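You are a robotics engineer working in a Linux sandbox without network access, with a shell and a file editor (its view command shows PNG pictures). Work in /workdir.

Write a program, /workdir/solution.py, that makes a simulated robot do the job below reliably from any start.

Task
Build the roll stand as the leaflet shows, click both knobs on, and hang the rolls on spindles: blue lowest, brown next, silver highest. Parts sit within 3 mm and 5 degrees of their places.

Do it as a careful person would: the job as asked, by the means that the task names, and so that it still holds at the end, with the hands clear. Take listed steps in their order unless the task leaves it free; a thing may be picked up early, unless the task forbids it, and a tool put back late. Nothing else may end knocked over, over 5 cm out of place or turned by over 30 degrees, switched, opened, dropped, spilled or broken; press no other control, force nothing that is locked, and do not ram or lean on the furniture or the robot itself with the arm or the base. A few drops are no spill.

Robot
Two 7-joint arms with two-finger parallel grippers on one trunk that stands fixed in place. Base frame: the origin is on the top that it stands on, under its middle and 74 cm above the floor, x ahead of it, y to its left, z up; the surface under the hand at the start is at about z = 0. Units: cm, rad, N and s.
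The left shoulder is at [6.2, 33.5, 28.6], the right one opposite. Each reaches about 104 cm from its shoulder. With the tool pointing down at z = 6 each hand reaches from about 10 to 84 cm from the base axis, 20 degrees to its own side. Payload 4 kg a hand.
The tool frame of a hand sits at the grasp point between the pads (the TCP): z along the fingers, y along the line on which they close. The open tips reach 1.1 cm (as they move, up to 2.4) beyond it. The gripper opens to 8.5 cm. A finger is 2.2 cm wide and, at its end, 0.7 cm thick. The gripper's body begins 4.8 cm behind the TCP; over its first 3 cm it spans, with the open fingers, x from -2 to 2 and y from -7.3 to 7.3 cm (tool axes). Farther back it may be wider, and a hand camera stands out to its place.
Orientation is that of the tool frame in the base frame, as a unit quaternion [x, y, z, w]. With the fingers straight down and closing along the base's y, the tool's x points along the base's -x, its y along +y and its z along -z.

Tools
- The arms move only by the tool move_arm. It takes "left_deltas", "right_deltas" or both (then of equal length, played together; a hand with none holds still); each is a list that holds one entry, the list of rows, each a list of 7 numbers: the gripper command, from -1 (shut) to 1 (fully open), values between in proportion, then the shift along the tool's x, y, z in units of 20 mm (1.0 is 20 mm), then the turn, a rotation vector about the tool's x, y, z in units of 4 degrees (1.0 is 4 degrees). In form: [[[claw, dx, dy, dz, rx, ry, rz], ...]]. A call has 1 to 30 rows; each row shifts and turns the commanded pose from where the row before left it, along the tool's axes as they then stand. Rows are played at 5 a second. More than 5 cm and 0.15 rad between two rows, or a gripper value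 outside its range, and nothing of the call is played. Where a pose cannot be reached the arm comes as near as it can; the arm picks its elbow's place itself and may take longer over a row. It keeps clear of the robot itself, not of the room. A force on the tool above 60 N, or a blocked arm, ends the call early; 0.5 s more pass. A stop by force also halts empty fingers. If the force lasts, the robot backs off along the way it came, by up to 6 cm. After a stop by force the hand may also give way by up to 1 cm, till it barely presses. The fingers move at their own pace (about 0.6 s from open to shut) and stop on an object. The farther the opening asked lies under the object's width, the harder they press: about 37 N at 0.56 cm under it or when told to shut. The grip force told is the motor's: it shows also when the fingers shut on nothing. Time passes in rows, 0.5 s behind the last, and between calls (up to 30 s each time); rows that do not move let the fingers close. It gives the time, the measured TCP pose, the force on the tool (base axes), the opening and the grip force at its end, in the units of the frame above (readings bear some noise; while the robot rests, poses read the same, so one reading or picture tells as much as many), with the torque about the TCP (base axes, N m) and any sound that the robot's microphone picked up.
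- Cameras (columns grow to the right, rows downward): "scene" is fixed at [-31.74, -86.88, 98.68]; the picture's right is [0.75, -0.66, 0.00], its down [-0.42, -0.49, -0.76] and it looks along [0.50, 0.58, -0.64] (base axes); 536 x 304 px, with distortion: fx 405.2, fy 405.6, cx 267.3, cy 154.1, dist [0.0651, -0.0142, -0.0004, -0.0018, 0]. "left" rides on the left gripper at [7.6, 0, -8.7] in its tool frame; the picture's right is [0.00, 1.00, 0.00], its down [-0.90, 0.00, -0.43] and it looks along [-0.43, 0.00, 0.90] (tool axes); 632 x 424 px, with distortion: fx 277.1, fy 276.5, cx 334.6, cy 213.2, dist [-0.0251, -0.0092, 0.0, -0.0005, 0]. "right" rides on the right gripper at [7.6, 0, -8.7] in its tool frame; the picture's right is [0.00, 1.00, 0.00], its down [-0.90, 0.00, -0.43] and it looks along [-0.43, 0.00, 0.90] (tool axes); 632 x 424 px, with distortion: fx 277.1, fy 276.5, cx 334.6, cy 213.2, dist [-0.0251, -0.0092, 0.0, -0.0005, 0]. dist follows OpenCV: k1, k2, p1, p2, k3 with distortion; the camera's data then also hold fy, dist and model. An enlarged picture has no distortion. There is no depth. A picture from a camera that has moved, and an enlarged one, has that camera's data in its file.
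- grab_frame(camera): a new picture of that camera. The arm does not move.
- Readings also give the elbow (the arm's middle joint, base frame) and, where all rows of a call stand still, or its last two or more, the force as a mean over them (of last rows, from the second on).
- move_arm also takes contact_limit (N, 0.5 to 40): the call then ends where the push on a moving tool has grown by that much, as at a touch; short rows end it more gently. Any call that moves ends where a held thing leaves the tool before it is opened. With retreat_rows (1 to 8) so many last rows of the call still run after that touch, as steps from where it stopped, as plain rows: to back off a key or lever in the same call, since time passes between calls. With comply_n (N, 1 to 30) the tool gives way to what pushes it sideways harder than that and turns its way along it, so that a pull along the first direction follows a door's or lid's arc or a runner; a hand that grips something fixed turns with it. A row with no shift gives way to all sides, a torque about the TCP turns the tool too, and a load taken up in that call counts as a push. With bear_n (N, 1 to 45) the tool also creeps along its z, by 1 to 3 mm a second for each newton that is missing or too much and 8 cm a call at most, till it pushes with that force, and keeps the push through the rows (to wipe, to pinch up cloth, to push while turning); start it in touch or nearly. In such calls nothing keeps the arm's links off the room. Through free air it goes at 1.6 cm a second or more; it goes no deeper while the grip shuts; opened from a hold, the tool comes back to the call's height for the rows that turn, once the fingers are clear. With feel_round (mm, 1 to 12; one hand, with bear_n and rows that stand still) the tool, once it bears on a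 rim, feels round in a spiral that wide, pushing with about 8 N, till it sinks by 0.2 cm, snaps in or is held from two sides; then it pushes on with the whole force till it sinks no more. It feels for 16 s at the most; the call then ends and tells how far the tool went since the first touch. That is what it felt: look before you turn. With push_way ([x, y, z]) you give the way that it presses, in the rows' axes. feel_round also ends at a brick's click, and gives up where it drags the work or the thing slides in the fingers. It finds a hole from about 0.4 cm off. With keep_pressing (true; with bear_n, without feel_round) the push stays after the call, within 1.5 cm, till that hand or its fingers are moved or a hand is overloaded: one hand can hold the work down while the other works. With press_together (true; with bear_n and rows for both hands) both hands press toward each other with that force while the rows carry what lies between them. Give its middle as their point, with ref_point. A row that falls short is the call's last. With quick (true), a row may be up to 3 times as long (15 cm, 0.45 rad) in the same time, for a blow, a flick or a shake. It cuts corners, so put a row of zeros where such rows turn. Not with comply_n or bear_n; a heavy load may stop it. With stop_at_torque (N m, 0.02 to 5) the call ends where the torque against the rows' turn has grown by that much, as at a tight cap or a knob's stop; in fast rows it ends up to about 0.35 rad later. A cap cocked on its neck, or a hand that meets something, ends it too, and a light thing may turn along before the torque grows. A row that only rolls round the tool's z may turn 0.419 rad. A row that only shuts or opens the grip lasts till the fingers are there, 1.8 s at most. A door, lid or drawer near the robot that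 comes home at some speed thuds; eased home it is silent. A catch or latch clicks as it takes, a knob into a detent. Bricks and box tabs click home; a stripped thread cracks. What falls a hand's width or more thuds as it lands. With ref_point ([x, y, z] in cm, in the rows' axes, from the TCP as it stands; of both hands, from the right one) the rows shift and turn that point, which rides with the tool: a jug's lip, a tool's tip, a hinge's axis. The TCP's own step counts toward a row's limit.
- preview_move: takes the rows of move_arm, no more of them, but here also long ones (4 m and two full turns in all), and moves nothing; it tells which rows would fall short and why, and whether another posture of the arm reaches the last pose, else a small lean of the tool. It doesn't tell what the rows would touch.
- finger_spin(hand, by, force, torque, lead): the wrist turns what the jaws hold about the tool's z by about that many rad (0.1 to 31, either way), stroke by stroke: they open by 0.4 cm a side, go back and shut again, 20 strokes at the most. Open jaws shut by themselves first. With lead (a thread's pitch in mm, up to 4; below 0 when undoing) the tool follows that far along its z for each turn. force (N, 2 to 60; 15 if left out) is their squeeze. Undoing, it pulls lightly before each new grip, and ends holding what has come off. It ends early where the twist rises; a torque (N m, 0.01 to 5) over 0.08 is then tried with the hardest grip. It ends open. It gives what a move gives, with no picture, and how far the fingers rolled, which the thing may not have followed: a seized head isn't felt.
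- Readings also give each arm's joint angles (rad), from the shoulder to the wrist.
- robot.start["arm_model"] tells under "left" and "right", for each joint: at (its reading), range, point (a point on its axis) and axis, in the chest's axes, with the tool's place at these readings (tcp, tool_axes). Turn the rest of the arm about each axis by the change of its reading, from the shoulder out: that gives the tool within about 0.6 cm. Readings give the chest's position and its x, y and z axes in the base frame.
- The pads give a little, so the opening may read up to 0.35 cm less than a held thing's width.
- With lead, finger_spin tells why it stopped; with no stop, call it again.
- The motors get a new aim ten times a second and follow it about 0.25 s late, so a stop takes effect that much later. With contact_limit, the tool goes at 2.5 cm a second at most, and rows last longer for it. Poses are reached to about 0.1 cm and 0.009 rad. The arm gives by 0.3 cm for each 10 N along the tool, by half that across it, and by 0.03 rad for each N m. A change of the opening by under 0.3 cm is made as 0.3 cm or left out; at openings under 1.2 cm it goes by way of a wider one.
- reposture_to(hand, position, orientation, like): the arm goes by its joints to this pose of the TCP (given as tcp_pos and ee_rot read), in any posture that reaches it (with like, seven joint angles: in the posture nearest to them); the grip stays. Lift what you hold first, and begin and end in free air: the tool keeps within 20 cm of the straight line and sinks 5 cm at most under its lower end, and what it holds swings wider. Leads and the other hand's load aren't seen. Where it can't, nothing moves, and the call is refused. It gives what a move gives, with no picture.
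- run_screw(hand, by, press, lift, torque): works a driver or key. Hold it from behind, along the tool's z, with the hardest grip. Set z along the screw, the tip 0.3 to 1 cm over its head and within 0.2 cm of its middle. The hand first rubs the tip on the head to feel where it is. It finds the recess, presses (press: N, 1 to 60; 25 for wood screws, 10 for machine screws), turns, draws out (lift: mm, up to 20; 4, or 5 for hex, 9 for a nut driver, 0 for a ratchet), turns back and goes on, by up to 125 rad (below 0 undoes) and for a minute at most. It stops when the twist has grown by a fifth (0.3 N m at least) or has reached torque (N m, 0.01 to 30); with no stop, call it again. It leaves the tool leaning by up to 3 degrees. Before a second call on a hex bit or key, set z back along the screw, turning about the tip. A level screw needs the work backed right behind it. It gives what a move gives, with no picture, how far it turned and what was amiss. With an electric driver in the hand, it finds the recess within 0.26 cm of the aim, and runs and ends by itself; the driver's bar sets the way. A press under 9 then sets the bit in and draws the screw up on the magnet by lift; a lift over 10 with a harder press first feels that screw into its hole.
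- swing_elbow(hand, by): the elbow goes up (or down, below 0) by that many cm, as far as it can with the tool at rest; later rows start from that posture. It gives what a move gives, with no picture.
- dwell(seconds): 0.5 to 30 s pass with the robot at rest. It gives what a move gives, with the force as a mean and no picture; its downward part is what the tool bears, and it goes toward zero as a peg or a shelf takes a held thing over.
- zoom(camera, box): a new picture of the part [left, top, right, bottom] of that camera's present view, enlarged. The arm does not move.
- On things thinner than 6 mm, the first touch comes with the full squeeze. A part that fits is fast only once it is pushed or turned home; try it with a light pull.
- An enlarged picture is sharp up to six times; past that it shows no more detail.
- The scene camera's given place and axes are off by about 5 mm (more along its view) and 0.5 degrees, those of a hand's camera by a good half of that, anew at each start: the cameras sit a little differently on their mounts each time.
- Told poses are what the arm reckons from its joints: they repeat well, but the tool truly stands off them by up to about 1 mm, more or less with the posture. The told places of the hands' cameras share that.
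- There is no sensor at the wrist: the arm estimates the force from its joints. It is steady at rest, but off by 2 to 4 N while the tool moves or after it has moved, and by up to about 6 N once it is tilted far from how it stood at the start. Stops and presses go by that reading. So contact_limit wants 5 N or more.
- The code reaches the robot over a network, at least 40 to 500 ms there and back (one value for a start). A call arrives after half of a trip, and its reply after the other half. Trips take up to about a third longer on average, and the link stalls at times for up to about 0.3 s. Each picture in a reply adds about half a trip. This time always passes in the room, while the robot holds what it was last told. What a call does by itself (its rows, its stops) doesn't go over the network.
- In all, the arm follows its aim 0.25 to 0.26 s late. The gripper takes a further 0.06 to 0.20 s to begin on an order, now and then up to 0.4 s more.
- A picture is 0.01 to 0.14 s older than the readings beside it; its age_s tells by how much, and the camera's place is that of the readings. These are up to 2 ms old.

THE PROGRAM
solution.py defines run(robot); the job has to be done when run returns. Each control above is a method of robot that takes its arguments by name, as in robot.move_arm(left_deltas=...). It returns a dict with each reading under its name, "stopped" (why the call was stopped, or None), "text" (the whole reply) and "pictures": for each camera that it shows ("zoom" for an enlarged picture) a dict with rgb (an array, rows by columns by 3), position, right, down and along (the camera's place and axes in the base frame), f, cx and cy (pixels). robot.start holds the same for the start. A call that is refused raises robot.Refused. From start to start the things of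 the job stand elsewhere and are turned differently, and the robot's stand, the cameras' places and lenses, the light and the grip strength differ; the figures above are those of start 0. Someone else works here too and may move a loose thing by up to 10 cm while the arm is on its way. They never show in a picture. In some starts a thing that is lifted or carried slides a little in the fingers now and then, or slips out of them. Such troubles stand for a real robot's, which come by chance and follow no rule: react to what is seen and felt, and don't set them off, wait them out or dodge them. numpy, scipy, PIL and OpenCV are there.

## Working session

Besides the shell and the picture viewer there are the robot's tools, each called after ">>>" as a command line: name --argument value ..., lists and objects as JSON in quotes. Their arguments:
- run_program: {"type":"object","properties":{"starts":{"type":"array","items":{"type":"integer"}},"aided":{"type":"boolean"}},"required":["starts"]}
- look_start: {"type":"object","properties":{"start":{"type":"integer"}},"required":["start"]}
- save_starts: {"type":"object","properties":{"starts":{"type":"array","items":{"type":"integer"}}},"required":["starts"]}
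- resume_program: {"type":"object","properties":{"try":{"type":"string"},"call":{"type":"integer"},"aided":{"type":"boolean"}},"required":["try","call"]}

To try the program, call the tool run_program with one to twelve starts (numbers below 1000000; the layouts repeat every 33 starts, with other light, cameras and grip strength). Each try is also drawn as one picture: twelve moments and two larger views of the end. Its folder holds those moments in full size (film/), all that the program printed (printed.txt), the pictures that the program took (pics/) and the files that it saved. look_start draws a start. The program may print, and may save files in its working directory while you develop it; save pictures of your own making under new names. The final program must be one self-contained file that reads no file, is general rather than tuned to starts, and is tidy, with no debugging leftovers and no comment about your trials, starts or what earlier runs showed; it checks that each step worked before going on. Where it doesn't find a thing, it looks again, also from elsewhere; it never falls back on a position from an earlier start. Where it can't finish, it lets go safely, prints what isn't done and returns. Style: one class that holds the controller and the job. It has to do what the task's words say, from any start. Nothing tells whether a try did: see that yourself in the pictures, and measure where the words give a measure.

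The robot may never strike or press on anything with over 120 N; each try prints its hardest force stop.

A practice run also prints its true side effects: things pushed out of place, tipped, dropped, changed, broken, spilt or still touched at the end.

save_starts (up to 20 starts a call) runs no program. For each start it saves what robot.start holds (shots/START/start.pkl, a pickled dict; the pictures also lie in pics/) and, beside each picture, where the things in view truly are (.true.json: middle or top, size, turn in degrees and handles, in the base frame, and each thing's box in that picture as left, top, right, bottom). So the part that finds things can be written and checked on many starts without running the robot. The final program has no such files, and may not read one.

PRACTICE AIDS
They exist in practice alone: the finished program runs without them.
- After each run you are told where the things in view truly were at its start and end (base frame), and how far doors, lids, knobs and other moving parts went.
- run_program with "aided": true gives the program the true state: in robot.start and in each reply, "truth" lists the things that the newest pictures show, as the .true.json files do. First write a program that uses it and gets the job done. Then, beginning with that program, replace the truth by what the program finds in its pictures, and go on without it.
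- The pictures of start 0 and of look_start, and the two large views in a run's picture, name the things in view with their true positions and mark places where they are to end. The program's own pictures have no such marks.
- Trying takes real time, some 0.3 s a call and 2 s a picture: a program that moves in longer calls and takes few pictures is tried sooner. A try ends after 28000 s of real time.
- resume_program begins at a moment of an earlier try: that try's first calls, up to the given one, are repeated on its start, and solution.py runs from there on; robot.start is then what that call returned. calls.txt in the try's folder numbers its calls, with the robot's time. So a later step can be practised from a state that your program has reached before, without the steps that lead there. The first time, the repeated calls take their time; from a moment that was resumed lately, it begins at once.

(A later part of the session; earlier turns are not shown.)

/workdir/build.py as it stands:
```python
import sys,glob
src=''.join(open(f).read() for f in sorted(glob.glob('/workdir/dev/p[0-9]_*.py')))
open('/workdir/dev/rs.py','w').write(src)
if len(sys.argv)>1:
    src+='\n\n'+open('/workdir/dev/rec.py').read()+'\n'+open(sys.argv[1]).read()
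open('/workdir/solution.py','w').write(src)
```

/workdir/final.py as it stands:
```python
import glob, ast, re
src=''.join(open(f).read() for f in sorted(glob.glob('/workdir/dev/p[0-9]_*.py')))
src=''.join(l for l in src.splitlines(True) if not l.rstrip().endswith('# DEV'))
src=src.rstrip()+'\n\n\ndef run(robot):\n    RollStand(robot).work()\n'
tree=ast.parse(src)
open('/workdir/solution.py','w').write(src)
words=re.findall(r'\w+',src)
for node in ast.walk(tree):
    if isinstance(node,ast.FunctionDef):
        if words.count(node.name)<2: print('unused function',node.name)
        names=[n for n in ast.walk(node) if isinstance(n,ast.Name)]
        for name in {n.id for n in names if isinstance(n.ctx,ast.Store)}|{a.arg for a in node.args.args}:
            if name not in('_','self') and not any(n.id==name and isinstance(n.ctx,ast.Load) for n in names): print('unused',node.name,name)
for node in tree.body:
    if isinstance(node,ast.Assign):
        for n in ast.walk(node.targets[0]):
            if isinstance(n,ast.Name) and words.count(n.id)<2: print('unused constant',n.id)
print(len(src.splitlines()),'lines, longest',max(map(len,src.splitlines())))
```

```bash
cd /workdir; head -30 runs/030_start270/verbose.txt | cut -c1-200; echo "030|28.6 21.6 -6.5|p 39.9 20.3 8.9 -96;p 17.4 22.9 8.9 -96;s 29.2 27.0 6.3 -7;U 29.2 27.1 5.7 173;s 28.5 21.5 8.3 -7;B 28.7 21.4 7.7 -7;s 28.0 16.2 10.3 173;F 28.0 16.2 9.7 -7;r 29.6 30.8 4.7 173;t 27.6 12.3 15.1 -7;k 38.9 10.9 16.6 0;k 16.3 13.6 16.6 0" | python3 meas.py
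```

```text
Trouble: injected.
stand 0.27 [-0.11  0.06  0.06 -0.11 -0.05  0.09]
blue 0.41 [29.5 27.1  6.7]
 examine blue 2 [0.39] [28.66 27.32  7.15] [-0.99  0.11  0.01]
spindle 2 0.21 [29.5 27.2  6.6]
 examine spindle 2 2 [0.25] [29.35 27.13  6.74] [-0.99  0.1  -0.05]
spindle 2 0.2 [29.5 27.1  6.6]
 examine spindle 2 2 [0.26] [29.41 27.18  6.78] [-0.99  0.1  -0.04]
blue left 9.9 1200.4
 pick blue left [-0.05 -0.12 -0.44  0.    0.14  0.  ] 0.23
Trouble: the blue is not where it was.
stand 0.27 [-0.   -0.02  0.04 -0.22  0.02 -0.05]
blue 0.32 [29.6 27.2  7.1]
 examine blue 2 [0.38] [29.6  27.08  6.79] [-0.99  0.11 -0.01]
blue 0.41 [29.5 26.9  5.9]
 examine blue 2 [0.47] [29.67 27.08  6.67] [ 0.99 -0.09  0.08]
blue left 11.59 1298.3
 pick blue left [-0.01 -0.07 -0.25 -0.01  0.57  0.38] 0.26
  (0.33 3.76 0.1)  (0.43 3.71 2.5)  (0.53 3.71 18.7)  hand [ 0.6   0.    0.15  2.78 -0.14] 0.56 SLID
Trouble: the blue slipped out of the left hand.
stand 0.23 [ 0.05 -0.07  0.09 -0.05 -0.08  0.1 ]
blue 0.4 [30.2 25.9  9.7]
 examine blue 2 [0.5] [30.24 25.96 10.06] [-0.89  0.43 -0.15]
spindle 2 0.26 [28.9 26.8  9.4]
 examine spindle 2 2 [0.38] [28.96 26.78  9.39] [-0.88  0.45 -0.15]
blue left 6.38 1401.8
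 pick blue left [ 0.16  0.1   0.11 -0.    0.25 -0.03] 0.57
  (0.33 4.03 18.2)  hand [ 0.01 -0.01  0.16 -2.66  0.05] 0.53
  hand [ 0.35  0.01  0.29 -3.77  0.1 ] 0.49
  inside 0.25 [ 3.76  0.15 -0.48]
030 worst 2.2 mm, 0 deg | p0.7 p0.3 s0.9 U0.5 s1.5 B2.2 s0.9 F0.7 r1.0 t0.9 k2.2 k0.6
```

```bash
cd /workdir && python3 build.py && python3 final.py && cp solution.py final_v1.py && tail -32 solution.py
```

```text
unused function __init__
2374 lines, longest 152
    def leave(self):
        """Sets down what the hands still hold, and takes them clear."""
        for hand in HANDS:
            try:
                self.withdraw(hand)
                if self.holds[hand]:
                    self.set_down(hand)
            except (Trouble, self.robot.Refused) as trouble:
                print(f"Trouble: {trouble}.")

    def work(self):
        try:
            if not self.persist(self.survey, tries=2, recovery=False):
                raise Trouble("not all parts could be found")
            self.persist(self.stand_up_knobs)
            self.face_stand()
            for _ in range(len(self.steps) + 4):
                for kind, place in self.remaining()[:1]:
                    if not self.persist(self.hang if kind in SEATS else self.fit_on, kind, place):
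                        raise Trouble(f"the {kind} could not be put in its place")
                    if not self.remaining():
                        self.persist(self.look_over, tries=4)
            if self.remaining():
                raise Trouble("parts have to be taken out again as fast as they are put in")
            print("The stand is built and the three rolls hang on it.")
        except Trouble as trouble:
            print(f"Giving up: {trouble}. Not in place: {', '.join(kind for kind, _ in self.remaining())}.")
        self.leave()


def run(robot):
    RollStand(robot).work()
```

>>> run_program --starts '[306,340,374,409,450,484]'

```text
start 306: the program ran to its end; ended at 839 s after 440 calls; force stops 0; side effects: none; picture: runs/031_start306/film.png
truly, at the start (base frame, cm): roll stand base middle [31.7, -10.0, 1.0], turned 173.0 degrees; stepped end panel middle [38.0, 23.1, 8.9], turned -86.0 degrees; stepped end panel middle [42.7, 23.4, 8.9], turned -86.0 degrees; roll spindle middle [28.7, -42.0, 2.6], turned -90.0 degrees; small freezer bag roll middle [25.5, 22.3, 3.8], turned -86.0 degrees; roll spindle middle [33.5, -42.0, 2.6], turned -90.0 degrees; small parchment roll middle [32.8, 22.8, 3.9], turned -86.0 degrees; roll spindle middle [38.3, -42.0, 2.6], turned -90.0 degrees; small foil roll middle [10.0, 20.6, 2.4], turned 18.0 degrees; notched rail middle [48.8, -42.0, 2.5], turned -90.0 degrees; tie bar middle [43.6, -42.0, 2.3], turned -90.0 degrees; stud knob middle [14.1, -38.1, 1.1], turned -1.0 degrees; stud knob middle [24.7, -27.6, 2.1], turned 131.0 degrees; roll stand leaflet middle [62.7, -5.7, 13.3], turned -90.0 degrees; grey draining board middle [36.0, -42.0, 1.2], turned -90.0 degrees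; grey draining board middle [29.5, 22.6, 1.8], turned -86.0 degrees
truly, at the end (base frame, cm): roll stand base middle [31.7, -10.0, 1.0], turned 173.0 degrees; stepped end panel middle [20.5, -8.6, 8.9], turned -97.0 degrees; stepped end panel middle [42.9, -11.3, 8.9], turned -97.0 degrees; roll spindle middle [32.4, -4.6, 6.3], turned 173.0 degrees; small freezer bag roll middle [32.4, -4.6, 5.7], turned 172.0 degrees; roll spindle middle [31.8, -10.0, 8.3], turned 173.0 degrees; small parchment roll middle [31.7, -10.0, 7.7], turned 174.0 degrees; roll spindle middle [31.0, -15.4, 10.3], turned -7.0 degrees; small foil roll middle [31.1, -15.5, 9.7], turned 173.0 degrees; notched rail middle [32.8, -0.8, 4.7], turned -7.0 degrees; tie bar middle [30.5, -19.2, 15.1], turned -7.0 degrees; stud knob middle [19.4, -17.9, 16.6], turned -9.0 degrees; stud knob middle [41.8, -20.6, 16.6], turned 123.0 degrees; grey draining board middle [36.0, -42.0, 1.2], turned -90.0 degrees; roll stand leaflet middle [62.7, -5.7, 13.3], turned -90.0 degrees; grey draining board middle [29.5, 22.6, 1.8], turned -86.0 degrees
Trouble: the knob 1 cannot be put in as it was held.
The stand is built and the three rolls hang on it.

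start 340: the program ran to its end; ended at 793 s after 422 calls; force stops 0; side effects: none; picture: runs/031_start340/film.png
truly, at the start (base frame, cm): roll stand base middle [33.8, 10.6, 1.0], turned -96.0 degrees; stepped end panel middle [41.9, 44.1, 8.9], turned -98.0 degrees; stepped end panel middle [46.6, 43.5, 8.9], turned -98.0 degrees; roll spindle middle [27.3, -23.7, 2.6], turned -93.0 degrees; small freezer bag roll middle [29.5, 45.8, 3.8], turned -98.0 degrees; roll spindle middle [32.1, -24.0, 2.6], turned -93.0 degrees; small parchment roll middle [36.8, 44.8, 3.9], turned -98.0 degrees; roll spindle middle [36.9, -24.3, 2.6], turned -93.0 degrees; small foil roll middle [13.9, 49.2, 2.4], turned 16.0 degrees; notched rail middle [47.4, -24.9, 2.5], turned -93.0 degrees; tie bar middle [42.2, -24.6, 2.3], turned -93.0 degrees; stud knob middle [21.6, -28.0, 2.1], turned 39.0 degrees; stud knob middle [14.6, -11.4, 1.1], turned 48.0 degrees; roll stand leaflet middle [62.5, 11.5, 13.3], turned -90.0 degrees; grey draining board middle [34.6, -24.1, 1.2], turned -93.0 degrees; grey draining board middle [33.5, 45.3, 1.8], turned -98.0 degrees
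truly, at the end (base frame, cm): roll stand base middle [33.8, 10.6, 1.0], turned -96.0 degrees; stepped end panel middle [32.6, -0.7, 8.9], turned 174.0 degrees; stepped end panel middle [34.9, 21.8, 8.9], turned 174.0 degrees; roll spindle middle [39.2, 10.0, 6.3], turned -96.0 degrees; small freezer bag roll middle [39.1, 10.0, 5.7], turned -96.0 degrees; roll spindle middle [33.7, 10.6, 8.3], turned -96.0 degrees; small parchment roll middle [33.9, 10.6, 7.7], turned -96.0 degrees; roll spindle middle [28.2, 11.1, 10.3], turned 84.0 degrees; small foil roll middle [28.1, 11.1, 9.7], turned 85.0 degrees; notched rail middle [42.9, 9.6, 4.7], turned -96.0 degrees; tie bar middle [24.5, 11.5, 15.1], turned -96.0 degrees; stud knob middle [25.5, 22.7, 16.6], turned 33.0 degrees; stud knob middle [23.3, 0.2, 16.6], turned 38.0 degrees; roll stand leaflet middle [62.5, 11.5, 13.3], turned -90.0 degrees; grey draining board middle [34.6, -24.1, 1.2], turned -93.0 degrees; grey draining board middle [33.5, 45.3, 1.8], turned -98.0 degrees
The stand is built and the three rolls hang on it.

start 374: the program ran to its end; ended at 726 s after 394 calls; force stops 0; side effects: none; picture: runs/031_start374/film.png
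truly, at the start (base frame, cm): roll stand base middle [32.9, 11.3, 1.0], turned -1.0 degrees; stepped end panel middle [41.1, 48.4, 8.9], turned -93.0 degrees; stepped end panel middle [45.8, 48.1, 8.9], turned -93.0 degrees; roll spindle middle [28.7, -22.0, 2.6], turned -90.0 degrees; small freezer bag roll middle [28.6, 49.1, 3.8], turned -93.0 degrees; roll spindle middle [33.5, -22.0, 2.6], turned -90.0 degrees; small parchment roll middle [35.9, 48.7, 3.9], turned -93.0 degrees; roll spindle middle [38.3, -22.0, 2.6], turned -90.0 degrees; small foil roll middle [17.2, 36.6, 2.7], turned -71.0 degrees; notched rail middle [48.8, -22.0, 2.5], turned -90.0 degrees; tie bar middle [43.6, -22.0, 2.3], turned -90.0 degrees; stud knob middle [10.5, -8.5, 1.1], turned 144.0 degrees; stud knob middle [8.3, -16.1, 1.1], turned -36.0 degrees; roll stand leaflet middle [62.7, 9.3, 13.3], turned -90.0 degrees; grey draining board middle [36.0, -22.0, 1.2], turned -90.0 degrees; grey draining board middle [32.6, 48.9, 1.8], turned -93.0 degrees
truly, at the end (base frame, cm): roll stand base middle [32.9, 11.3, 1.0], turned -1.0 degrees; stepped end panel middle [21.7, 11.5, 8.9], turned -91.0 degrees; stepped end panel middle [44.3, 11.2, 8.9], turned -91.0 degrees; roll spindle middle [33.1, 16.9, 6.3], turned 179.0 degrees; small freezer bag roll middle [33.1, 17.0, 5.7], turned 179.0 degrees; roll spindle middle [32.9, 11.3, 8.3], turned -1.0 degrees; small parchment roll middle [32.9, 11.3, 7.7], turned -1.0 degrees; roll spindle middle [32.9, 5.8, 10.3], turned 179.0 degrees; small foil roll middle [32.9, 5.9, 9.7], turned 179.0 degrees; notched rail middle [33.1, 20.6, 4.7], turned -1.0 degrees; tie bar middle [32.8, 2.0, 15.1], turned -1.0 degrees; stud knob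 middle [44.1, 1.8, 16.6], turned 144.0 degrees; stud knob middle [21.6, 2.1, 16.6], turned -45.0 degrees; grey draining board middle [36.0, -22.0, 1.2], turned -90.0 degrees; roll stand leaflet middle [62.7, 9.3, 13.3], turned -90.0 degrees; grey draining board middle [32.6, 48.9, 1.8], turned -93.0 degrees
The stand is built and the three rolls hang on it.

start 409: the program ran to its end; ended at 2726 s after 1017 calls; force stops 0; side effects: none; picture: runs/031_start409/film.png
truly, at the start (base frame, cm): roll stand base middle [33.7, 6.0, 1.0], turned 178.0 degrees; stepped end panel middle [41.3, 38.7, 8.9], turned -94.0 degrees; stepped end panel middle [46.0, 38.3, 8.9], turned -94.0 degrees; roll spindle middle [28.6, -26.9, 2.6], turned -89.0 degrees; small freezer bag roll middle [28.8, 39.6, 3.8], turned -94.0 degrees; roll spindle middle [33.4, -26.8, 2.6], turned -89.0 degrees; small parchment roll middle [36.1, 39.1, 3.9], turned -94.0 degrees; roll spindle middle [38.2, -26.7, 2.6], turned -89.0 degrees; small foil roll middle [21.5, 40.2, 3.5], turned -94.0 degrees; notched rail middle [48.7, -26.5, 2.5], turned -89.0 degrees; tie bar middle [43.5, -26.6, 2.3], turned -89.0 degrees; stud knob middle [21.7, -35.1, 2.1], turned 159.0 degrees; stud knob middle [16.7, -12.4, 1.1], turned -66.0 degrees; roll stand leaflet middle [62.5, 6.5, 13.3], turned -90.0 degrees; grey draining board middle [35.9, -26.7, 1.2], turned -89.0 degrees; grey draining board middle [32.8, 39.3, 1.8], turned -94.0 degrees
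truly, at the end (base frame, cm): roll stand base middle [33.6, 6.0, 1.0], turned 178.0 degrees; stepped end panel middle [20.3, 20.7, 9.5], turned -89.0 degrees; stepped end panel middle [42.8, 22.8, 9.3], turned -89.0 degrees; roll spindle middle [31.6, 21.7, 8.8], turned 5.0 degrees; small freezer bag roll middle [12.8, -31.1, 2.0], turned 95.0 degrees; roll spindle middle [38.3, -6.3, 0.8], turned -179.0 degrees; small parchment roll middle [31.2, 21.7, 8.2], turned 6.0 degrees; roll spindle middle [28.1, 28.3, 6.4], turned 2.0 degrees; small foil roll middle [28.4, 28.1, 6.4], turned 1.0 degrees; notched rail middle [31.4, 30.5, 4.2], turned 6.0 degrees; tie bar middle [31.7, 13.2, 16.6], turned 5.0 degrees; stud knob middle [20.6, 12.4, 18.4], turned 154.0 degrees; stud knob middle [42.9, 14.2, 17.9], turned -68.0 degrees; grey draining board middle [35.9, -26.7, 1.2], turned -89.0 degrees; grey draining board middle [33.3, 39.5, 1.8], turned -95.0 degrees; roll stand leaflet middle [62.8, 6.4, 13.3], turned -90.0 degrees
Trouble: the panel 1 slipped out of the left hand.
Trouble: the left hand has no proper hold on the panel 1 (7.28).
Trouble: the knob 2 is not where it was.
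Trouble: the brown slipped out of the left hand.
Trouble: the stand is not where it was.
Trouble: the left hand did not get there (it fell short).
Trouble: the spindle 2 is not where it was.
Trouble: the blue slipped out of the left hand.
Trouble: the spindle 2 slipped out of the right hand.
Trouble: the left hand did not get there (it fell short).
Trouble: the right hand did not get there (it fell short).
Trouble: the right hand did not get there (it fell short).
Trouble: the blue roll has swung round in the fingers, and its spindle may have slid.
Trouble: there is no place to set down the blue.
Trouble: the spindle 2 slipped out of the left hand.
Trouble: the blue slipped out of the right hand.
Giving up: the blue could not be put in its place. Not in place: blue.

start 450: the program ran to its end; ended at 940 s after 469 calls; force stops 0; side effects: none; picture: runs/031_start450/film.png
truly, at the start (base frame, cm): roll stand base middle [33.1, 21.2, 1.0], turned 24.0 degrees; stepped end panel middle [43.6, 54.6, 8.9], turned -87.0 degrees; stepped end panel middle [48.3, 54.8, 8.9], turned -87.0 degrees; roll spindle middle [28.7, -12.0, 2.6], turned -90.0 degrees; small freezer bag roll middle [31.1, 54.1, 3.8], turned -87.0 degrees; roll spindle middle [33.5, -12.0, 2.6], turned -90.0 degrees; small parchment roll middle [38.4, 54.4, 3.9], turned -87.0 degrees; roll spindle middle [38.3, -12.0, 2.6], turned -90.0 degrees; small foil roll middle [13.8, 50.8, 1.7], turned -83.0 degrees; notched rail middle [48.8, -12.0, 2.5], turned -90.0 degrees; tie bar middle [43.6, -12.0, 2.3], turned -90.0 degrees; stud knob middle [23.7, -2.1, 2.1], turned 108.0 degrees; stud knob middle [12.5, -11.4, 1.1], turned 53.0 degrees; grey draining board middle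 [36.0, -12.0, 1.2], turned -90.0 degrees; grey draining board middle [35.1, 54.3, 1.8], turned -87.0 degrees; roll stand leaflet middle [62.5, 21.5, 13.3], turned -90.0 degrees
truly, at the end (base frame, cm): roll stand base middle [33.1, 21.2, 1.0], turned 24.0 degrees; stepped end panel middle [43.5, 25.7, 8.9], turned 114.0 degrees; stepped end panel middle [22.8, 16.5, 8.9], turned 114.0 degrees; roll spindle middle [35.4, 16.1, 6.3], turned -156.0 degrees; small freezer bag roll middle [35.5, 16.0, 5.7], turned 24.0 degrees; roll spindle middle [33.2, 21.2, 8.3], turned -156.0 degrees; small parchment roll middle [33.2, 21.1, 7.7], turned 24.0 degrees; roll spindle middle [31.0, 26.2, 10.3], turned 24.0 degrees; small foil roll middle [30.9, 26.1, 9.7], turned -156.0 degrees; notched rail middle [36.9, 12.7, 4.7], turned -156.0 degrees; tie bar middle [29.4, 29.6, 15.1], turned -156.0 degrees; stud knob middle [19.0, 25.1, 16.6], turned 131.0 degrees; stud knob middle [39.7, 34.3, 16.6], turned 32.0 degrees; roll stand leaflet middle [62.5, 21.5, 13.3], turned -90.0 degrees; grey draining board middle [36.0, -12.0, 1.2], turned -90.0 degrees; grey draining board middle [35.1, 54.3, 1.8], turned -87.0 degrees
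Trouble: the panel 1 does not go in.
Trouble: the knob 2 is not where it was.
The stand is built and the three rolls hang on it.

start 484: the program ran to its end; ended at 967 s after 494 calls; force stops 0; side effects: none; picture: runs/031_start484/film.png
truly, at the start (base frame, cm): roll stand base middle [27.9, 20.3, 1.0], turned -15.0 degrees; stepped end panel middle [42.5, 53.1, 8.9], turned -87.0 degrees; stepped end panel middle [47.2, 53.3, 8.9], turned -87.0 degrees; roll spindle middle [28.7, -12.0, 2.6], turned -90.0 degrees; small freezer bag roll middle [30.0, 52.4, 3.8], turned -87.0 degrees; roll spindle middle [33.5, -12.0, 2.6], turned -90.0 degrees; small parchment roll middle [37.3, 52.8, 3.9], turned -87.0 degrees; roll spindle middle [38.3, -12.0, 2.6], turned -90.0 degrees; small foil roll middle [16.8, 54.5, 2.6], turned 152.0 degrees; notched rail middle [48.8, -12.0, 2.5], turned -90.0 degrees; tie bar middle [43.6, -12.0, 2.3], turned -90.0 degrees; stud knob middle [18.1, -6.8, 1.1], turned -18.0 degrees; stud knob middle [16.9, 2.9, 1.1], turned -169.0 degrees; grey draining board middle [36.0, -12.0, 1.2], turned -90.0 degrees; roll stand leaflet middle [62.5, 21.5, 13.3], turned -90.0 degrees; grey draining board middle [34.0, 52.6, 1.8], turned -87.0 degrees
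truly, at the end (base frame, cm): roll stand base middle [28.0, 20.3, 1.0], turned -15.0 degrees; stepped end panel middle [17.0, 23.1, 8.9], turned -105.0 degrees; stepped end panel middle [38.9, 17.4, 8.9], turned -105.0 degrees; roll spindle middle [29.3, 25.6, 6.3], turned -15.0 degrees; small freezer bag roll middle [29.3, 25.4, 5.7], turned -15.0 degrees; roll spindle middle [28.0, 20.2, 8.3], turned -15.0 degrees; small parchment roll middle [27.8, 20.3, 7.7], turned -14.0 degrees; roll spindle middle [26.5, 14.9, 10.3], turned -15.0 degrees; small foil roll middle [26.5, 15.0, 9.7], turned 166.0 degrees; notched rail middle [30.3, 29.1, 4.7], turned 165.0 degrees; tie bar middle [25.5, 11.3, 15.1], turned -15.0 degrees; stud knob middle [14.6, 14.0, 16.6], turned -32.0 degrees; stud knob middle [36.4, 8.3, 16.6], turned -152.0 degrees; grey draining board middle [36.0, -12.0, 1.2], turned -90.0 degrees; roll stand leaflet middle [62.5, 21.5, 13.3], turned -90.0 degrees; grey draining board middle [34.0, 52.6, 1.8], turned -87.0 degrees
Trouble: the panel 1 does not go in.
Trouble: the spindle 2 slipped out of the right hand.
The stand is built and the three rolls hang on it.
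```

```bash
cd /workdir && cat > ends2.txt <<'EOF'
306|31.7 -10.0 173|p 20.5 -8.6 8.9 -97;p 42.9 -11.3 8.9 -97;s 32.4 -4.6 6.3 173;U 32.4 -4.6 5.7 172;s 31.8 -10.0 8.3 173;B 31.7 -10.0 7.7 174;s 31.0 -15.4 10.3 -7;F 31.1 -15.5 9.7 173;r 32.8 -0.8 4.7 -7;t 30.5 -19.2 15.1 -7;k 19.4 -17.9 16.6 0;k 41.8 -20.6 16.6 0
340|33.8 10.6 -96|p 32.6 -0.7 8.9 174;p 34.9 21.8 8.9 174;s 39.2 10.0 6.3 -96;U 39.1 10.0 5.7 -96;s 33.7 10.6 8.3 -96;B 33.9 10.6 7.7 -96;s 28.2 11.1 10.3 84;F 28.1 11.1 9.7 85;r 42.9 9.6 4.7 -96;t 24.5 11.5 15.1 -96;k 25.5 22.7 16.6 0;k 23.3 0.2 16.6 0
374|32.9 11.3 -1|p 21.7 11.5 8.9 -91;p 44.3 11.2 8.9 -91;s 33.1 16.9 6.3 179;U 33.1 17.0 5.7 179;s 32.9 11.3 8.3 -1;B 32.9 11.3 7.7 -1;s 32.9 5.8 10.3 179;F 32.9 5.9 9.7 179;r 33.1 20.6 4.7 -1;t 32.8 2.0 15.1 -1;k 44.1 1.8 16.6 0;k 21.6 2.1 16.6 0
450|33.1 21.2 24|p 43.5 25.7 8.9 114;p 22.8 16.5 8.9 114;s 35.4 16.1 6.3 -156;U 35.5 16.0 5.7 24;s 33.2 21.2 8.3 -156;B 33.2 21.1 7.7 24;s 31.0 26.2 10.3 24;F 30.9 26.1 9.7 -156;r 36.9 12.7 4.7 -156;t 29.4 29.6 15.1 -156;k 19.0 25.1 16.6 0;k 39.7 34.3 16.6 0
484|28.0 20.3 -15|p 17.0 23.1 8.9 -105;p 38.9 17.4 8.9 -105;s 29.3 25.6 6.3 -15;U 29.3 25.4 5.7 -15;s 28.0 20.2 8.3 -15;B 27.8 20.3 7.7 -14;s 26.5 14.9 10.3 -15;F 26.5 15.0 9.7 166;r 30.3 29.1 4.7 165;t 25.5 11.3 15.1 -15;k 14.6 14.0 16.6 0;k 36.4 8.3 16.6 0
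EOF
python3 meas.py < ends2.txt; ls runs/031_start409 runs/031_start409/film; head -5 runs/031_start409/calls.txt; cat runs/031_start409/printed.txt; cat runs/031_start409/pics/$(ls runs/031_start409/pics | grep json | sed -n 100p)
```

```text
306 worst 1.1 mm, 1 deg | p0.5 p0.6 s0.9 U0.8 s1.1 B0.2 s0.9 F0.7 r0.8 t0.9 k0.4 k0.3
340 worst 2.4 mm, 1 deg | p0.8 p0.6 s1.0 U1.8 s1.1 B1.0 s1.5 F2.4 r1.0 t0.7 k2.2 k1.5
374 worst 2.4 mm, 0 deg | p1.1 p1.1 s1.7 U2.4 s0.5 B0.2 s0.9 F1.3 r1.4 t0.2 k0.6 k1.3
450 worst 2.4 mm, 0 deg | p1.2 p1.1 s1.1 U2.4 s1.1 B1.4 s1.5 F1.3 r1.2 t1.3 k0.2 k0.6
484 worst 2.5 mm, 1 deg | p0.8 p0.6 s1.0 U2.4 s1.1 B2.0 s1.5 F1.2 r1.2 t1.6 k1.9 k2.5
runs/031_start409:
calls.txt
film
film.png
pics
printed.txt
solution.py

runs/031_start409/film:
00_0s.png
01_66s.png
02_150s.png
03_249s.png
04_396s.png
05_604s.png
06_987s.png
07_1222s.png
08_1508s.png
09_1853s.png
10_2291s.png
11_2726s.png
1 2.8 s reposture_to
2 3.2 s grab_frame
3 6.4 s move_arm
4 6.8 s grab_frame
5 11.9 s move_arm
Trouble: the panel 1 slipped out of the left hand.
Trouble: the left hand has no proper hold on the panel 1 (7.28).
Trouble: the knob 2 is not where it was.
Trouble: the brown slipped out of the left hand.
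Trouble: the stand is not where it was.
Trouble: the left hand did not get there (it fell short).
Trouble: the spindle 2 is not where it was.
Trouble: the blue slipped out of the left hand.
Trouble: the spindle 2 slipped out of the right hand.
Trouble: the left hand did not get there (it fell short).
Trouble: the right hand did not get there (it fell short).
Trouble: the right hand did not get there (it fell short).
Trouble: the blue roll has swung round in the fingers, and its spindle may have slid.
Trouble: there is no place to set down the blue.
Trouble: the spindle 2 slipped out of the left hand.
Trouble: the blue slipped out of the right hand.
Giving up: the blue could not be put in its place. Not in place: blue.
{"position": [44.18, 12.17, 40.0], "right": [0.5004, -0.8658, 0.0024], "down": [-0.8232, -0.4749, 0.3114], "along": [-0.2685, -0.1578, -0.9503], "f": 277.1, "cx": 334.6, "cy": 213.2, "fy": 276.5, "dist": [-0.0251, -0.0092, 0.0, -0.0005, 0], "model": "radial", "age_s": 0.019}
```

View /workdir/runs/031_start409/film.png

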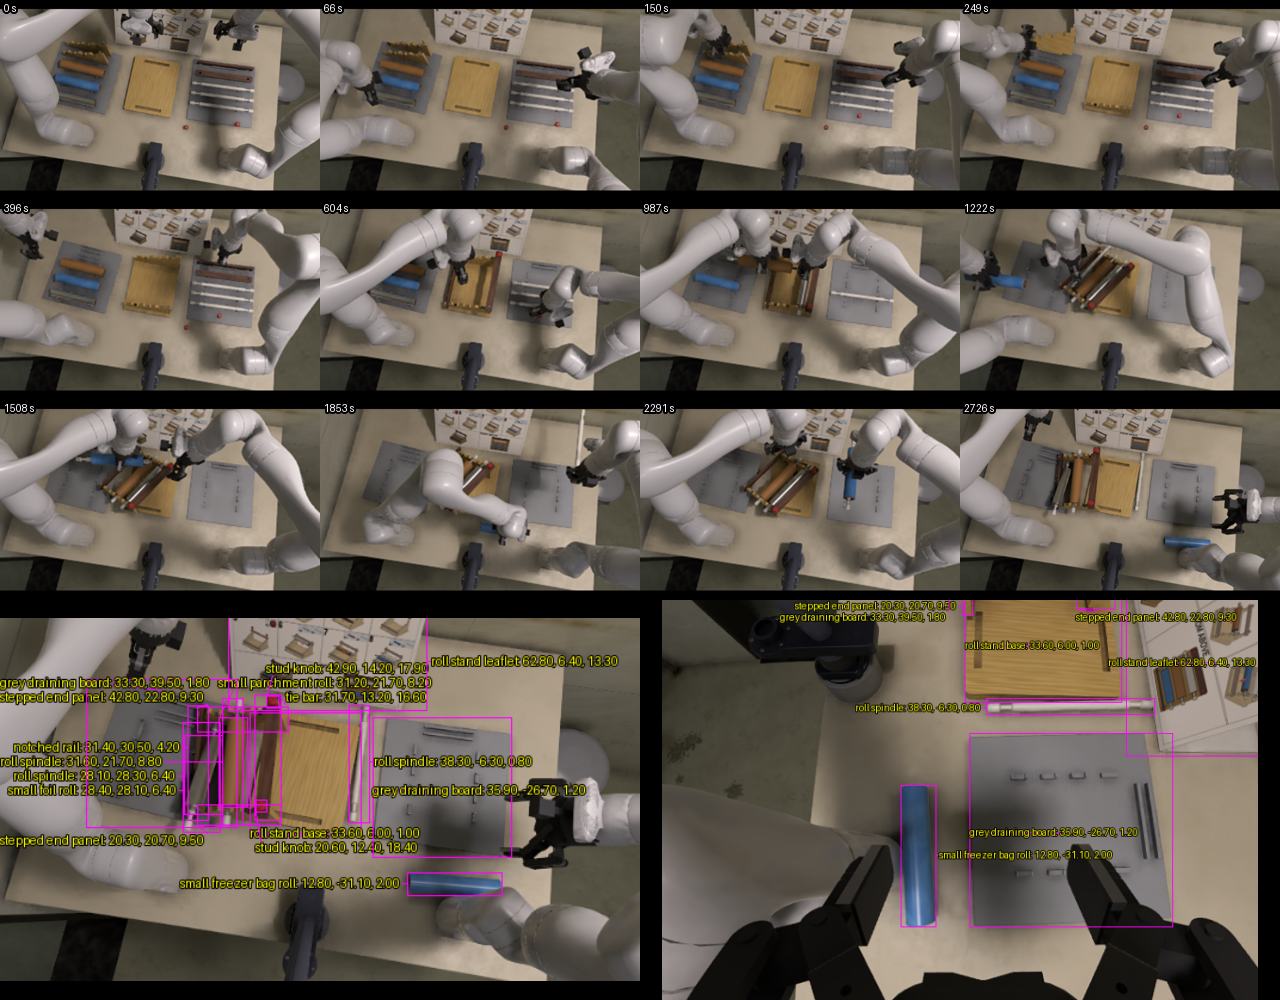

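```bash
cd /workdir; ls; ls runs | tail -12; cat runs/031_start409/printed.txt | head -50; wc -l runs/031_start409/calls.txt; ls runs/031_start409/film
```

```text
build.py
dev
dev_bak1
dev_bak2
dev_bak3
dev_bak4
dev_bak5
dev_bak6
dev_bak7
dev_bak8
dev_bak9
ends.txt
ends2.txt
final.py
final_v1.py
meas.py
mont.py
pics
runs
shots
solution.py
start0
tab.py
tab2.py
028_start249
029_start270
029_start278
029_start287
029_start292
030_start270
031_start306
031_start340
031_start374
031_start409
031_start450
031_start484
Trouble: the panel 1 slipped out of the left hand.
Trouble: the left hand has no proper hold on the panel 1 (7.28).
Trouble: the knob 2 is not where it was.
Trouble: the brown slipped out of the left hand.
Trouble: the stand is not where it was.
Trouble: the left hand did not get there (it fell short).
Trouble: the spindle 2 is not where it was.
Trouble: the blue slipped out of the left hand.
Trouble: the spindle 2 slipped out of the right hand.
Trouble: the left hand did not get there (it fell short).
Trouble: the right hand did not get there (it fell short).
Trouble: the right hand did not get there (it fell short).
Trouble: the blue roll has swung round in the fingers, and its spindle may have slid.
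Trouble: there is no place to set down the blue.
Trouble: the spindle 2 slipped out of the left hand.
Trouble: the blue slipped out of the right hand.
Giving up: the blue could not be put in its place. Not in place: blue.
1017 runs/031_start409/calls.txt
00_0s.png
01_66s.png
02_150s.png
03_249s.png
04_396s.png
05_604s.png
06_987s.png
07_1222s.png
08_1508s.png
09_1853s.png
10_2291s.png
11_2726s.png
```

```bash
cd /workdir; head -5 runs/031_start409/calls.txt | cut -c1-300; awk '{print}' runs/031_start409/calls.txt | sed -n 330,560p | cut -c1-150; ls runs/031_start409/pics | wc -l
```

```text
1 2.8 s reposture_to
2 3.2 s grab_frame
3 6.4 s move_arm
4 6.8 s grab_frame
5 11.9 s move_arm
330 801.4 s move_arm
331 801.8 s grab_frame
332 803.4 s move_arm
333 804.9 s move_arm
334 806.4 s move_arm
335 806.8 s grab_frame
336 811.7 s move_arm
337 812.2 s grab_frame
338 835.7 s move_arm
339 839.1 s move_arm
340 839.4 s grab_frame
341 841.4 s move_arm
342 844.6 s move_arm
343 845.9 s move_arm
344 847.6 s move_arm
345 848.8 s move_arm
346 850.2 s move_arm
347 851.5 s move_arm
348 853.1 s move_arm
349 854.8 s move_arm
350 856.3 s move_arm
351 856.8 s grab_frame
352 858.7 s move_arm
353 861.1 s move_arm
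354 862.9 s move_arm
355 864.5 s move_arm
356 868.2 s move_arm
357 868.6 s grab_frame
358 872.8 s move_arm
359 873.2 s grab_frame
360 878.8 s move_arm
361 879.3 s grab_frame
362 883.5 s move_arm
363 884.0 s grab_frame
364 890.5 s move_arm
365 890.9 s grab_frame
366 895.1 s move_arm
367 895.5 s grab_frame
368 915.4 s move_arm
369 918.0 s move_arm
370 918.3 s grab_frame
371 919.8 s move_arm
372 923.0 s move_arm
373 924.3 s move_arm
374 925.6 s move_arm
375 926.9 s move_arm
376 928.4 s move_arm
377 929.9 s move_arm
378 931.4 s move_arm
379 933.1 s move_arm
380 934.6 s move_arm
381 935.1 s grab_frame
382 937.5 s move_arm
383 940.2 s move_arm
384 943.3 s move_arm
385 943.8 s grab_frame
386 945.9 s move_arm
387 949.0 s move_arm
388 950.5 s move_arm
389 952.0 s move_arm
390 953.5 s move_arm
391 953.9 s grab_frame
392 958.4 s move_arm
393 961.7 s move_arm
394 963.7 s move_arm
395 966.2 s move_arm
396 966.7 s grab_frame
397 967.3 s grab_frame
398 968.0 s grab_frame
399 968.6 s grab_frame
400 972.0 s move_arm
401 973.2 s move_arm
402 973.7 s grab_frame
403 976.0 s move_arm
404 976.5 s grab_frame
405 986.9 s move_arm
406 987.3 s grab_frame
407 987.9 s grab_frame
408 991.2 s move_arm
409 992.9 s move_arm
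410 994.4 s move_arm
411 995.7 s move_arm
412 1000.1 s move_arm
413 1005.6 s move_arm
414 1006.0 s grab_frame
415 1007.8 s move_arm
416 1008.9 s move_arm
417 1010.0 s move_arm
418 1010.4 s grab_frame
419 1012.0 s move_arm
420 1015.7 s move_arm
421 1016.1 s grab_frame
422 1018.2 s move_arm
423 1019.8 s move_arm
424 1021.1 s move_arm
425 1021.5 s grab_frame
426 1023.9 s move_arm
427 1028.2 s move_arm
428 1028.6 s grab_frame
429 1030.8 s move_arm
430 1035.0 s move_arm
431 1035.5 s grab_frame
432 1037.0 s move_arm
433 1039.9 s move_arm
434 1041.7 s move_arm
435 1043.1 s move_arm
436 1044.5 s move_arm
437 1046.0 s move_arm
438 1047.3 s move_arm
439 1047.8 s grab_frame
440 1052.2 s move_arm
441 1052.5 s grab_frame
442 1082.6 s move_arm
443 1086.1 s move_arm
444 1086.5 s grab_frame
445 1088.4 s move_arm
446 1091.5 s move_arm
447 1092.8 s move_arm
448 1094.4 s move_arm
449 1096.2 s move_arm
450 1097.7 s move_arm
451 1098.2 s grab_frame
452 1100.2 s move_arm
453 1102.9 s move_arm
454 1106.2 s move_arm
455 1106.7 s grab_frame
456 1108.7 s move_arm
457 1111.8 s move_arm
458 1113.3 s move_arm
459 1115.0 s move_arm
460 1116.5 s move_arm
461 1116.9 s grab_frame
462 1121.6 s move_arm
463 1128.0 s move_arm
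464 1130.7 s move_arm
465 1132.6 s move_arm
466 1135.1 s move_arm
467 1135.5 s grab_frame
468 1136.2 s grab_frame
469 1139.4 s grab_frame
470 1140.0 s grab_frame
471 1146.6 s move_arm
472 1147.8 s move_arm
473 1148.2 s grab_frame
474 1150.6 s move_arm
475 1151.1 s grab_frame
476 1161.3 s move_arm
477 1161.8 s grab_frame
478 1162.4 s grab_frame
479 1166.2 s move_arm
480 1167.7 s move_arm
481 1169.3 s move_arm
482 1170.7 s move_arm
483 1175.9 s move_arm
484 1178.2 s move_arm
485 1182.5 s move_arm
486 1182.9 s grab_frame
487 1185.1 s move_arm
488 1187.6 s move_arm
489 1193.6 s move_arm
490 1194.1 s grab_frame
491 1194.7 s grab_frame
492 1201.4 s move_arm
493 1201.8 s grab_frame
494 1202.4 s grab_frame
495 1209.6 s move_arm
496 1213.5 s move_arm
497 1214.0 s grab_frame
498 1218.3 s move_arm
499 1218.7 s grab_frame
500 1222.5 s move_arm
501 1223.0 s grab_frame
502 1227.1 s move_arm
503 1227.6 s grab_frame
504 1236.9 s move_arm
505 1237.3 s grab_frame
506 1241.5 s move_arm
507 1241.9 s grab_frame
508 1255.6 s move_arm
509 1256.0 s grab_frame
510 1260.2 s move_arm
511 1260.7 s grab_frame
512 1263.1 s move_arm
513 1263.4 s grab_frame
514 1268.0 s move_arm
515 1273.1 s reposture_to
516 1273.5 s grab_frame
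517 1278.1 s move_arm
518 1278.6 s grab_frame
519 1281.5 s move_arm
520 1285.3 s move_arm
521 1289.8 s reposture_to
522 1290.3 s grab_frame
523 1293.3 s move_arm
524 1293.7 s grab_frame
525 1296.9 s move_arm
526 1297.3 s grab_frame
527 1320.4 s move_arm
528 1325.1 s move_arm
529 1325.5 s grab_frame
530 1329.8 s move_arm
531 1330.2 s grab_frame
532 1354.8 s move_arm
533 1355.3 s grab_frame
534 1359.4 s move_arm
535 1360.0 s grab_frame
536 1361.8 s move_arm
537 1364.3 s move_arm
538 1364.8 s grab_frame
539 1366.3 s move_arm
540 1369.4 s move_arm
541 1370.9 s move_arm
542 1373.0 s move_arm
543 1374.5 s move_arm
544 1375.0 s grab_frame
545 1380.9 s move_arm
546 1382.8 s move_arm
547 1386.3 s move_arm
548 1388.8 s move_arm
549 1391.0 s move_arm
550 1393.8 s move_arm
551 1394.2 s grab_frame
552 1394.8 s grab_frame
553 1395.5 s grab_frame
554 1396.2 s grab_frame
555 1399.6 s move_arm
556 1400.7 s move_arm
557 1401.1 s grab_frame
558 1403.8 s move_arm
559 1404.1 s grab_frame
560 1414.3 s move_arm
638
```

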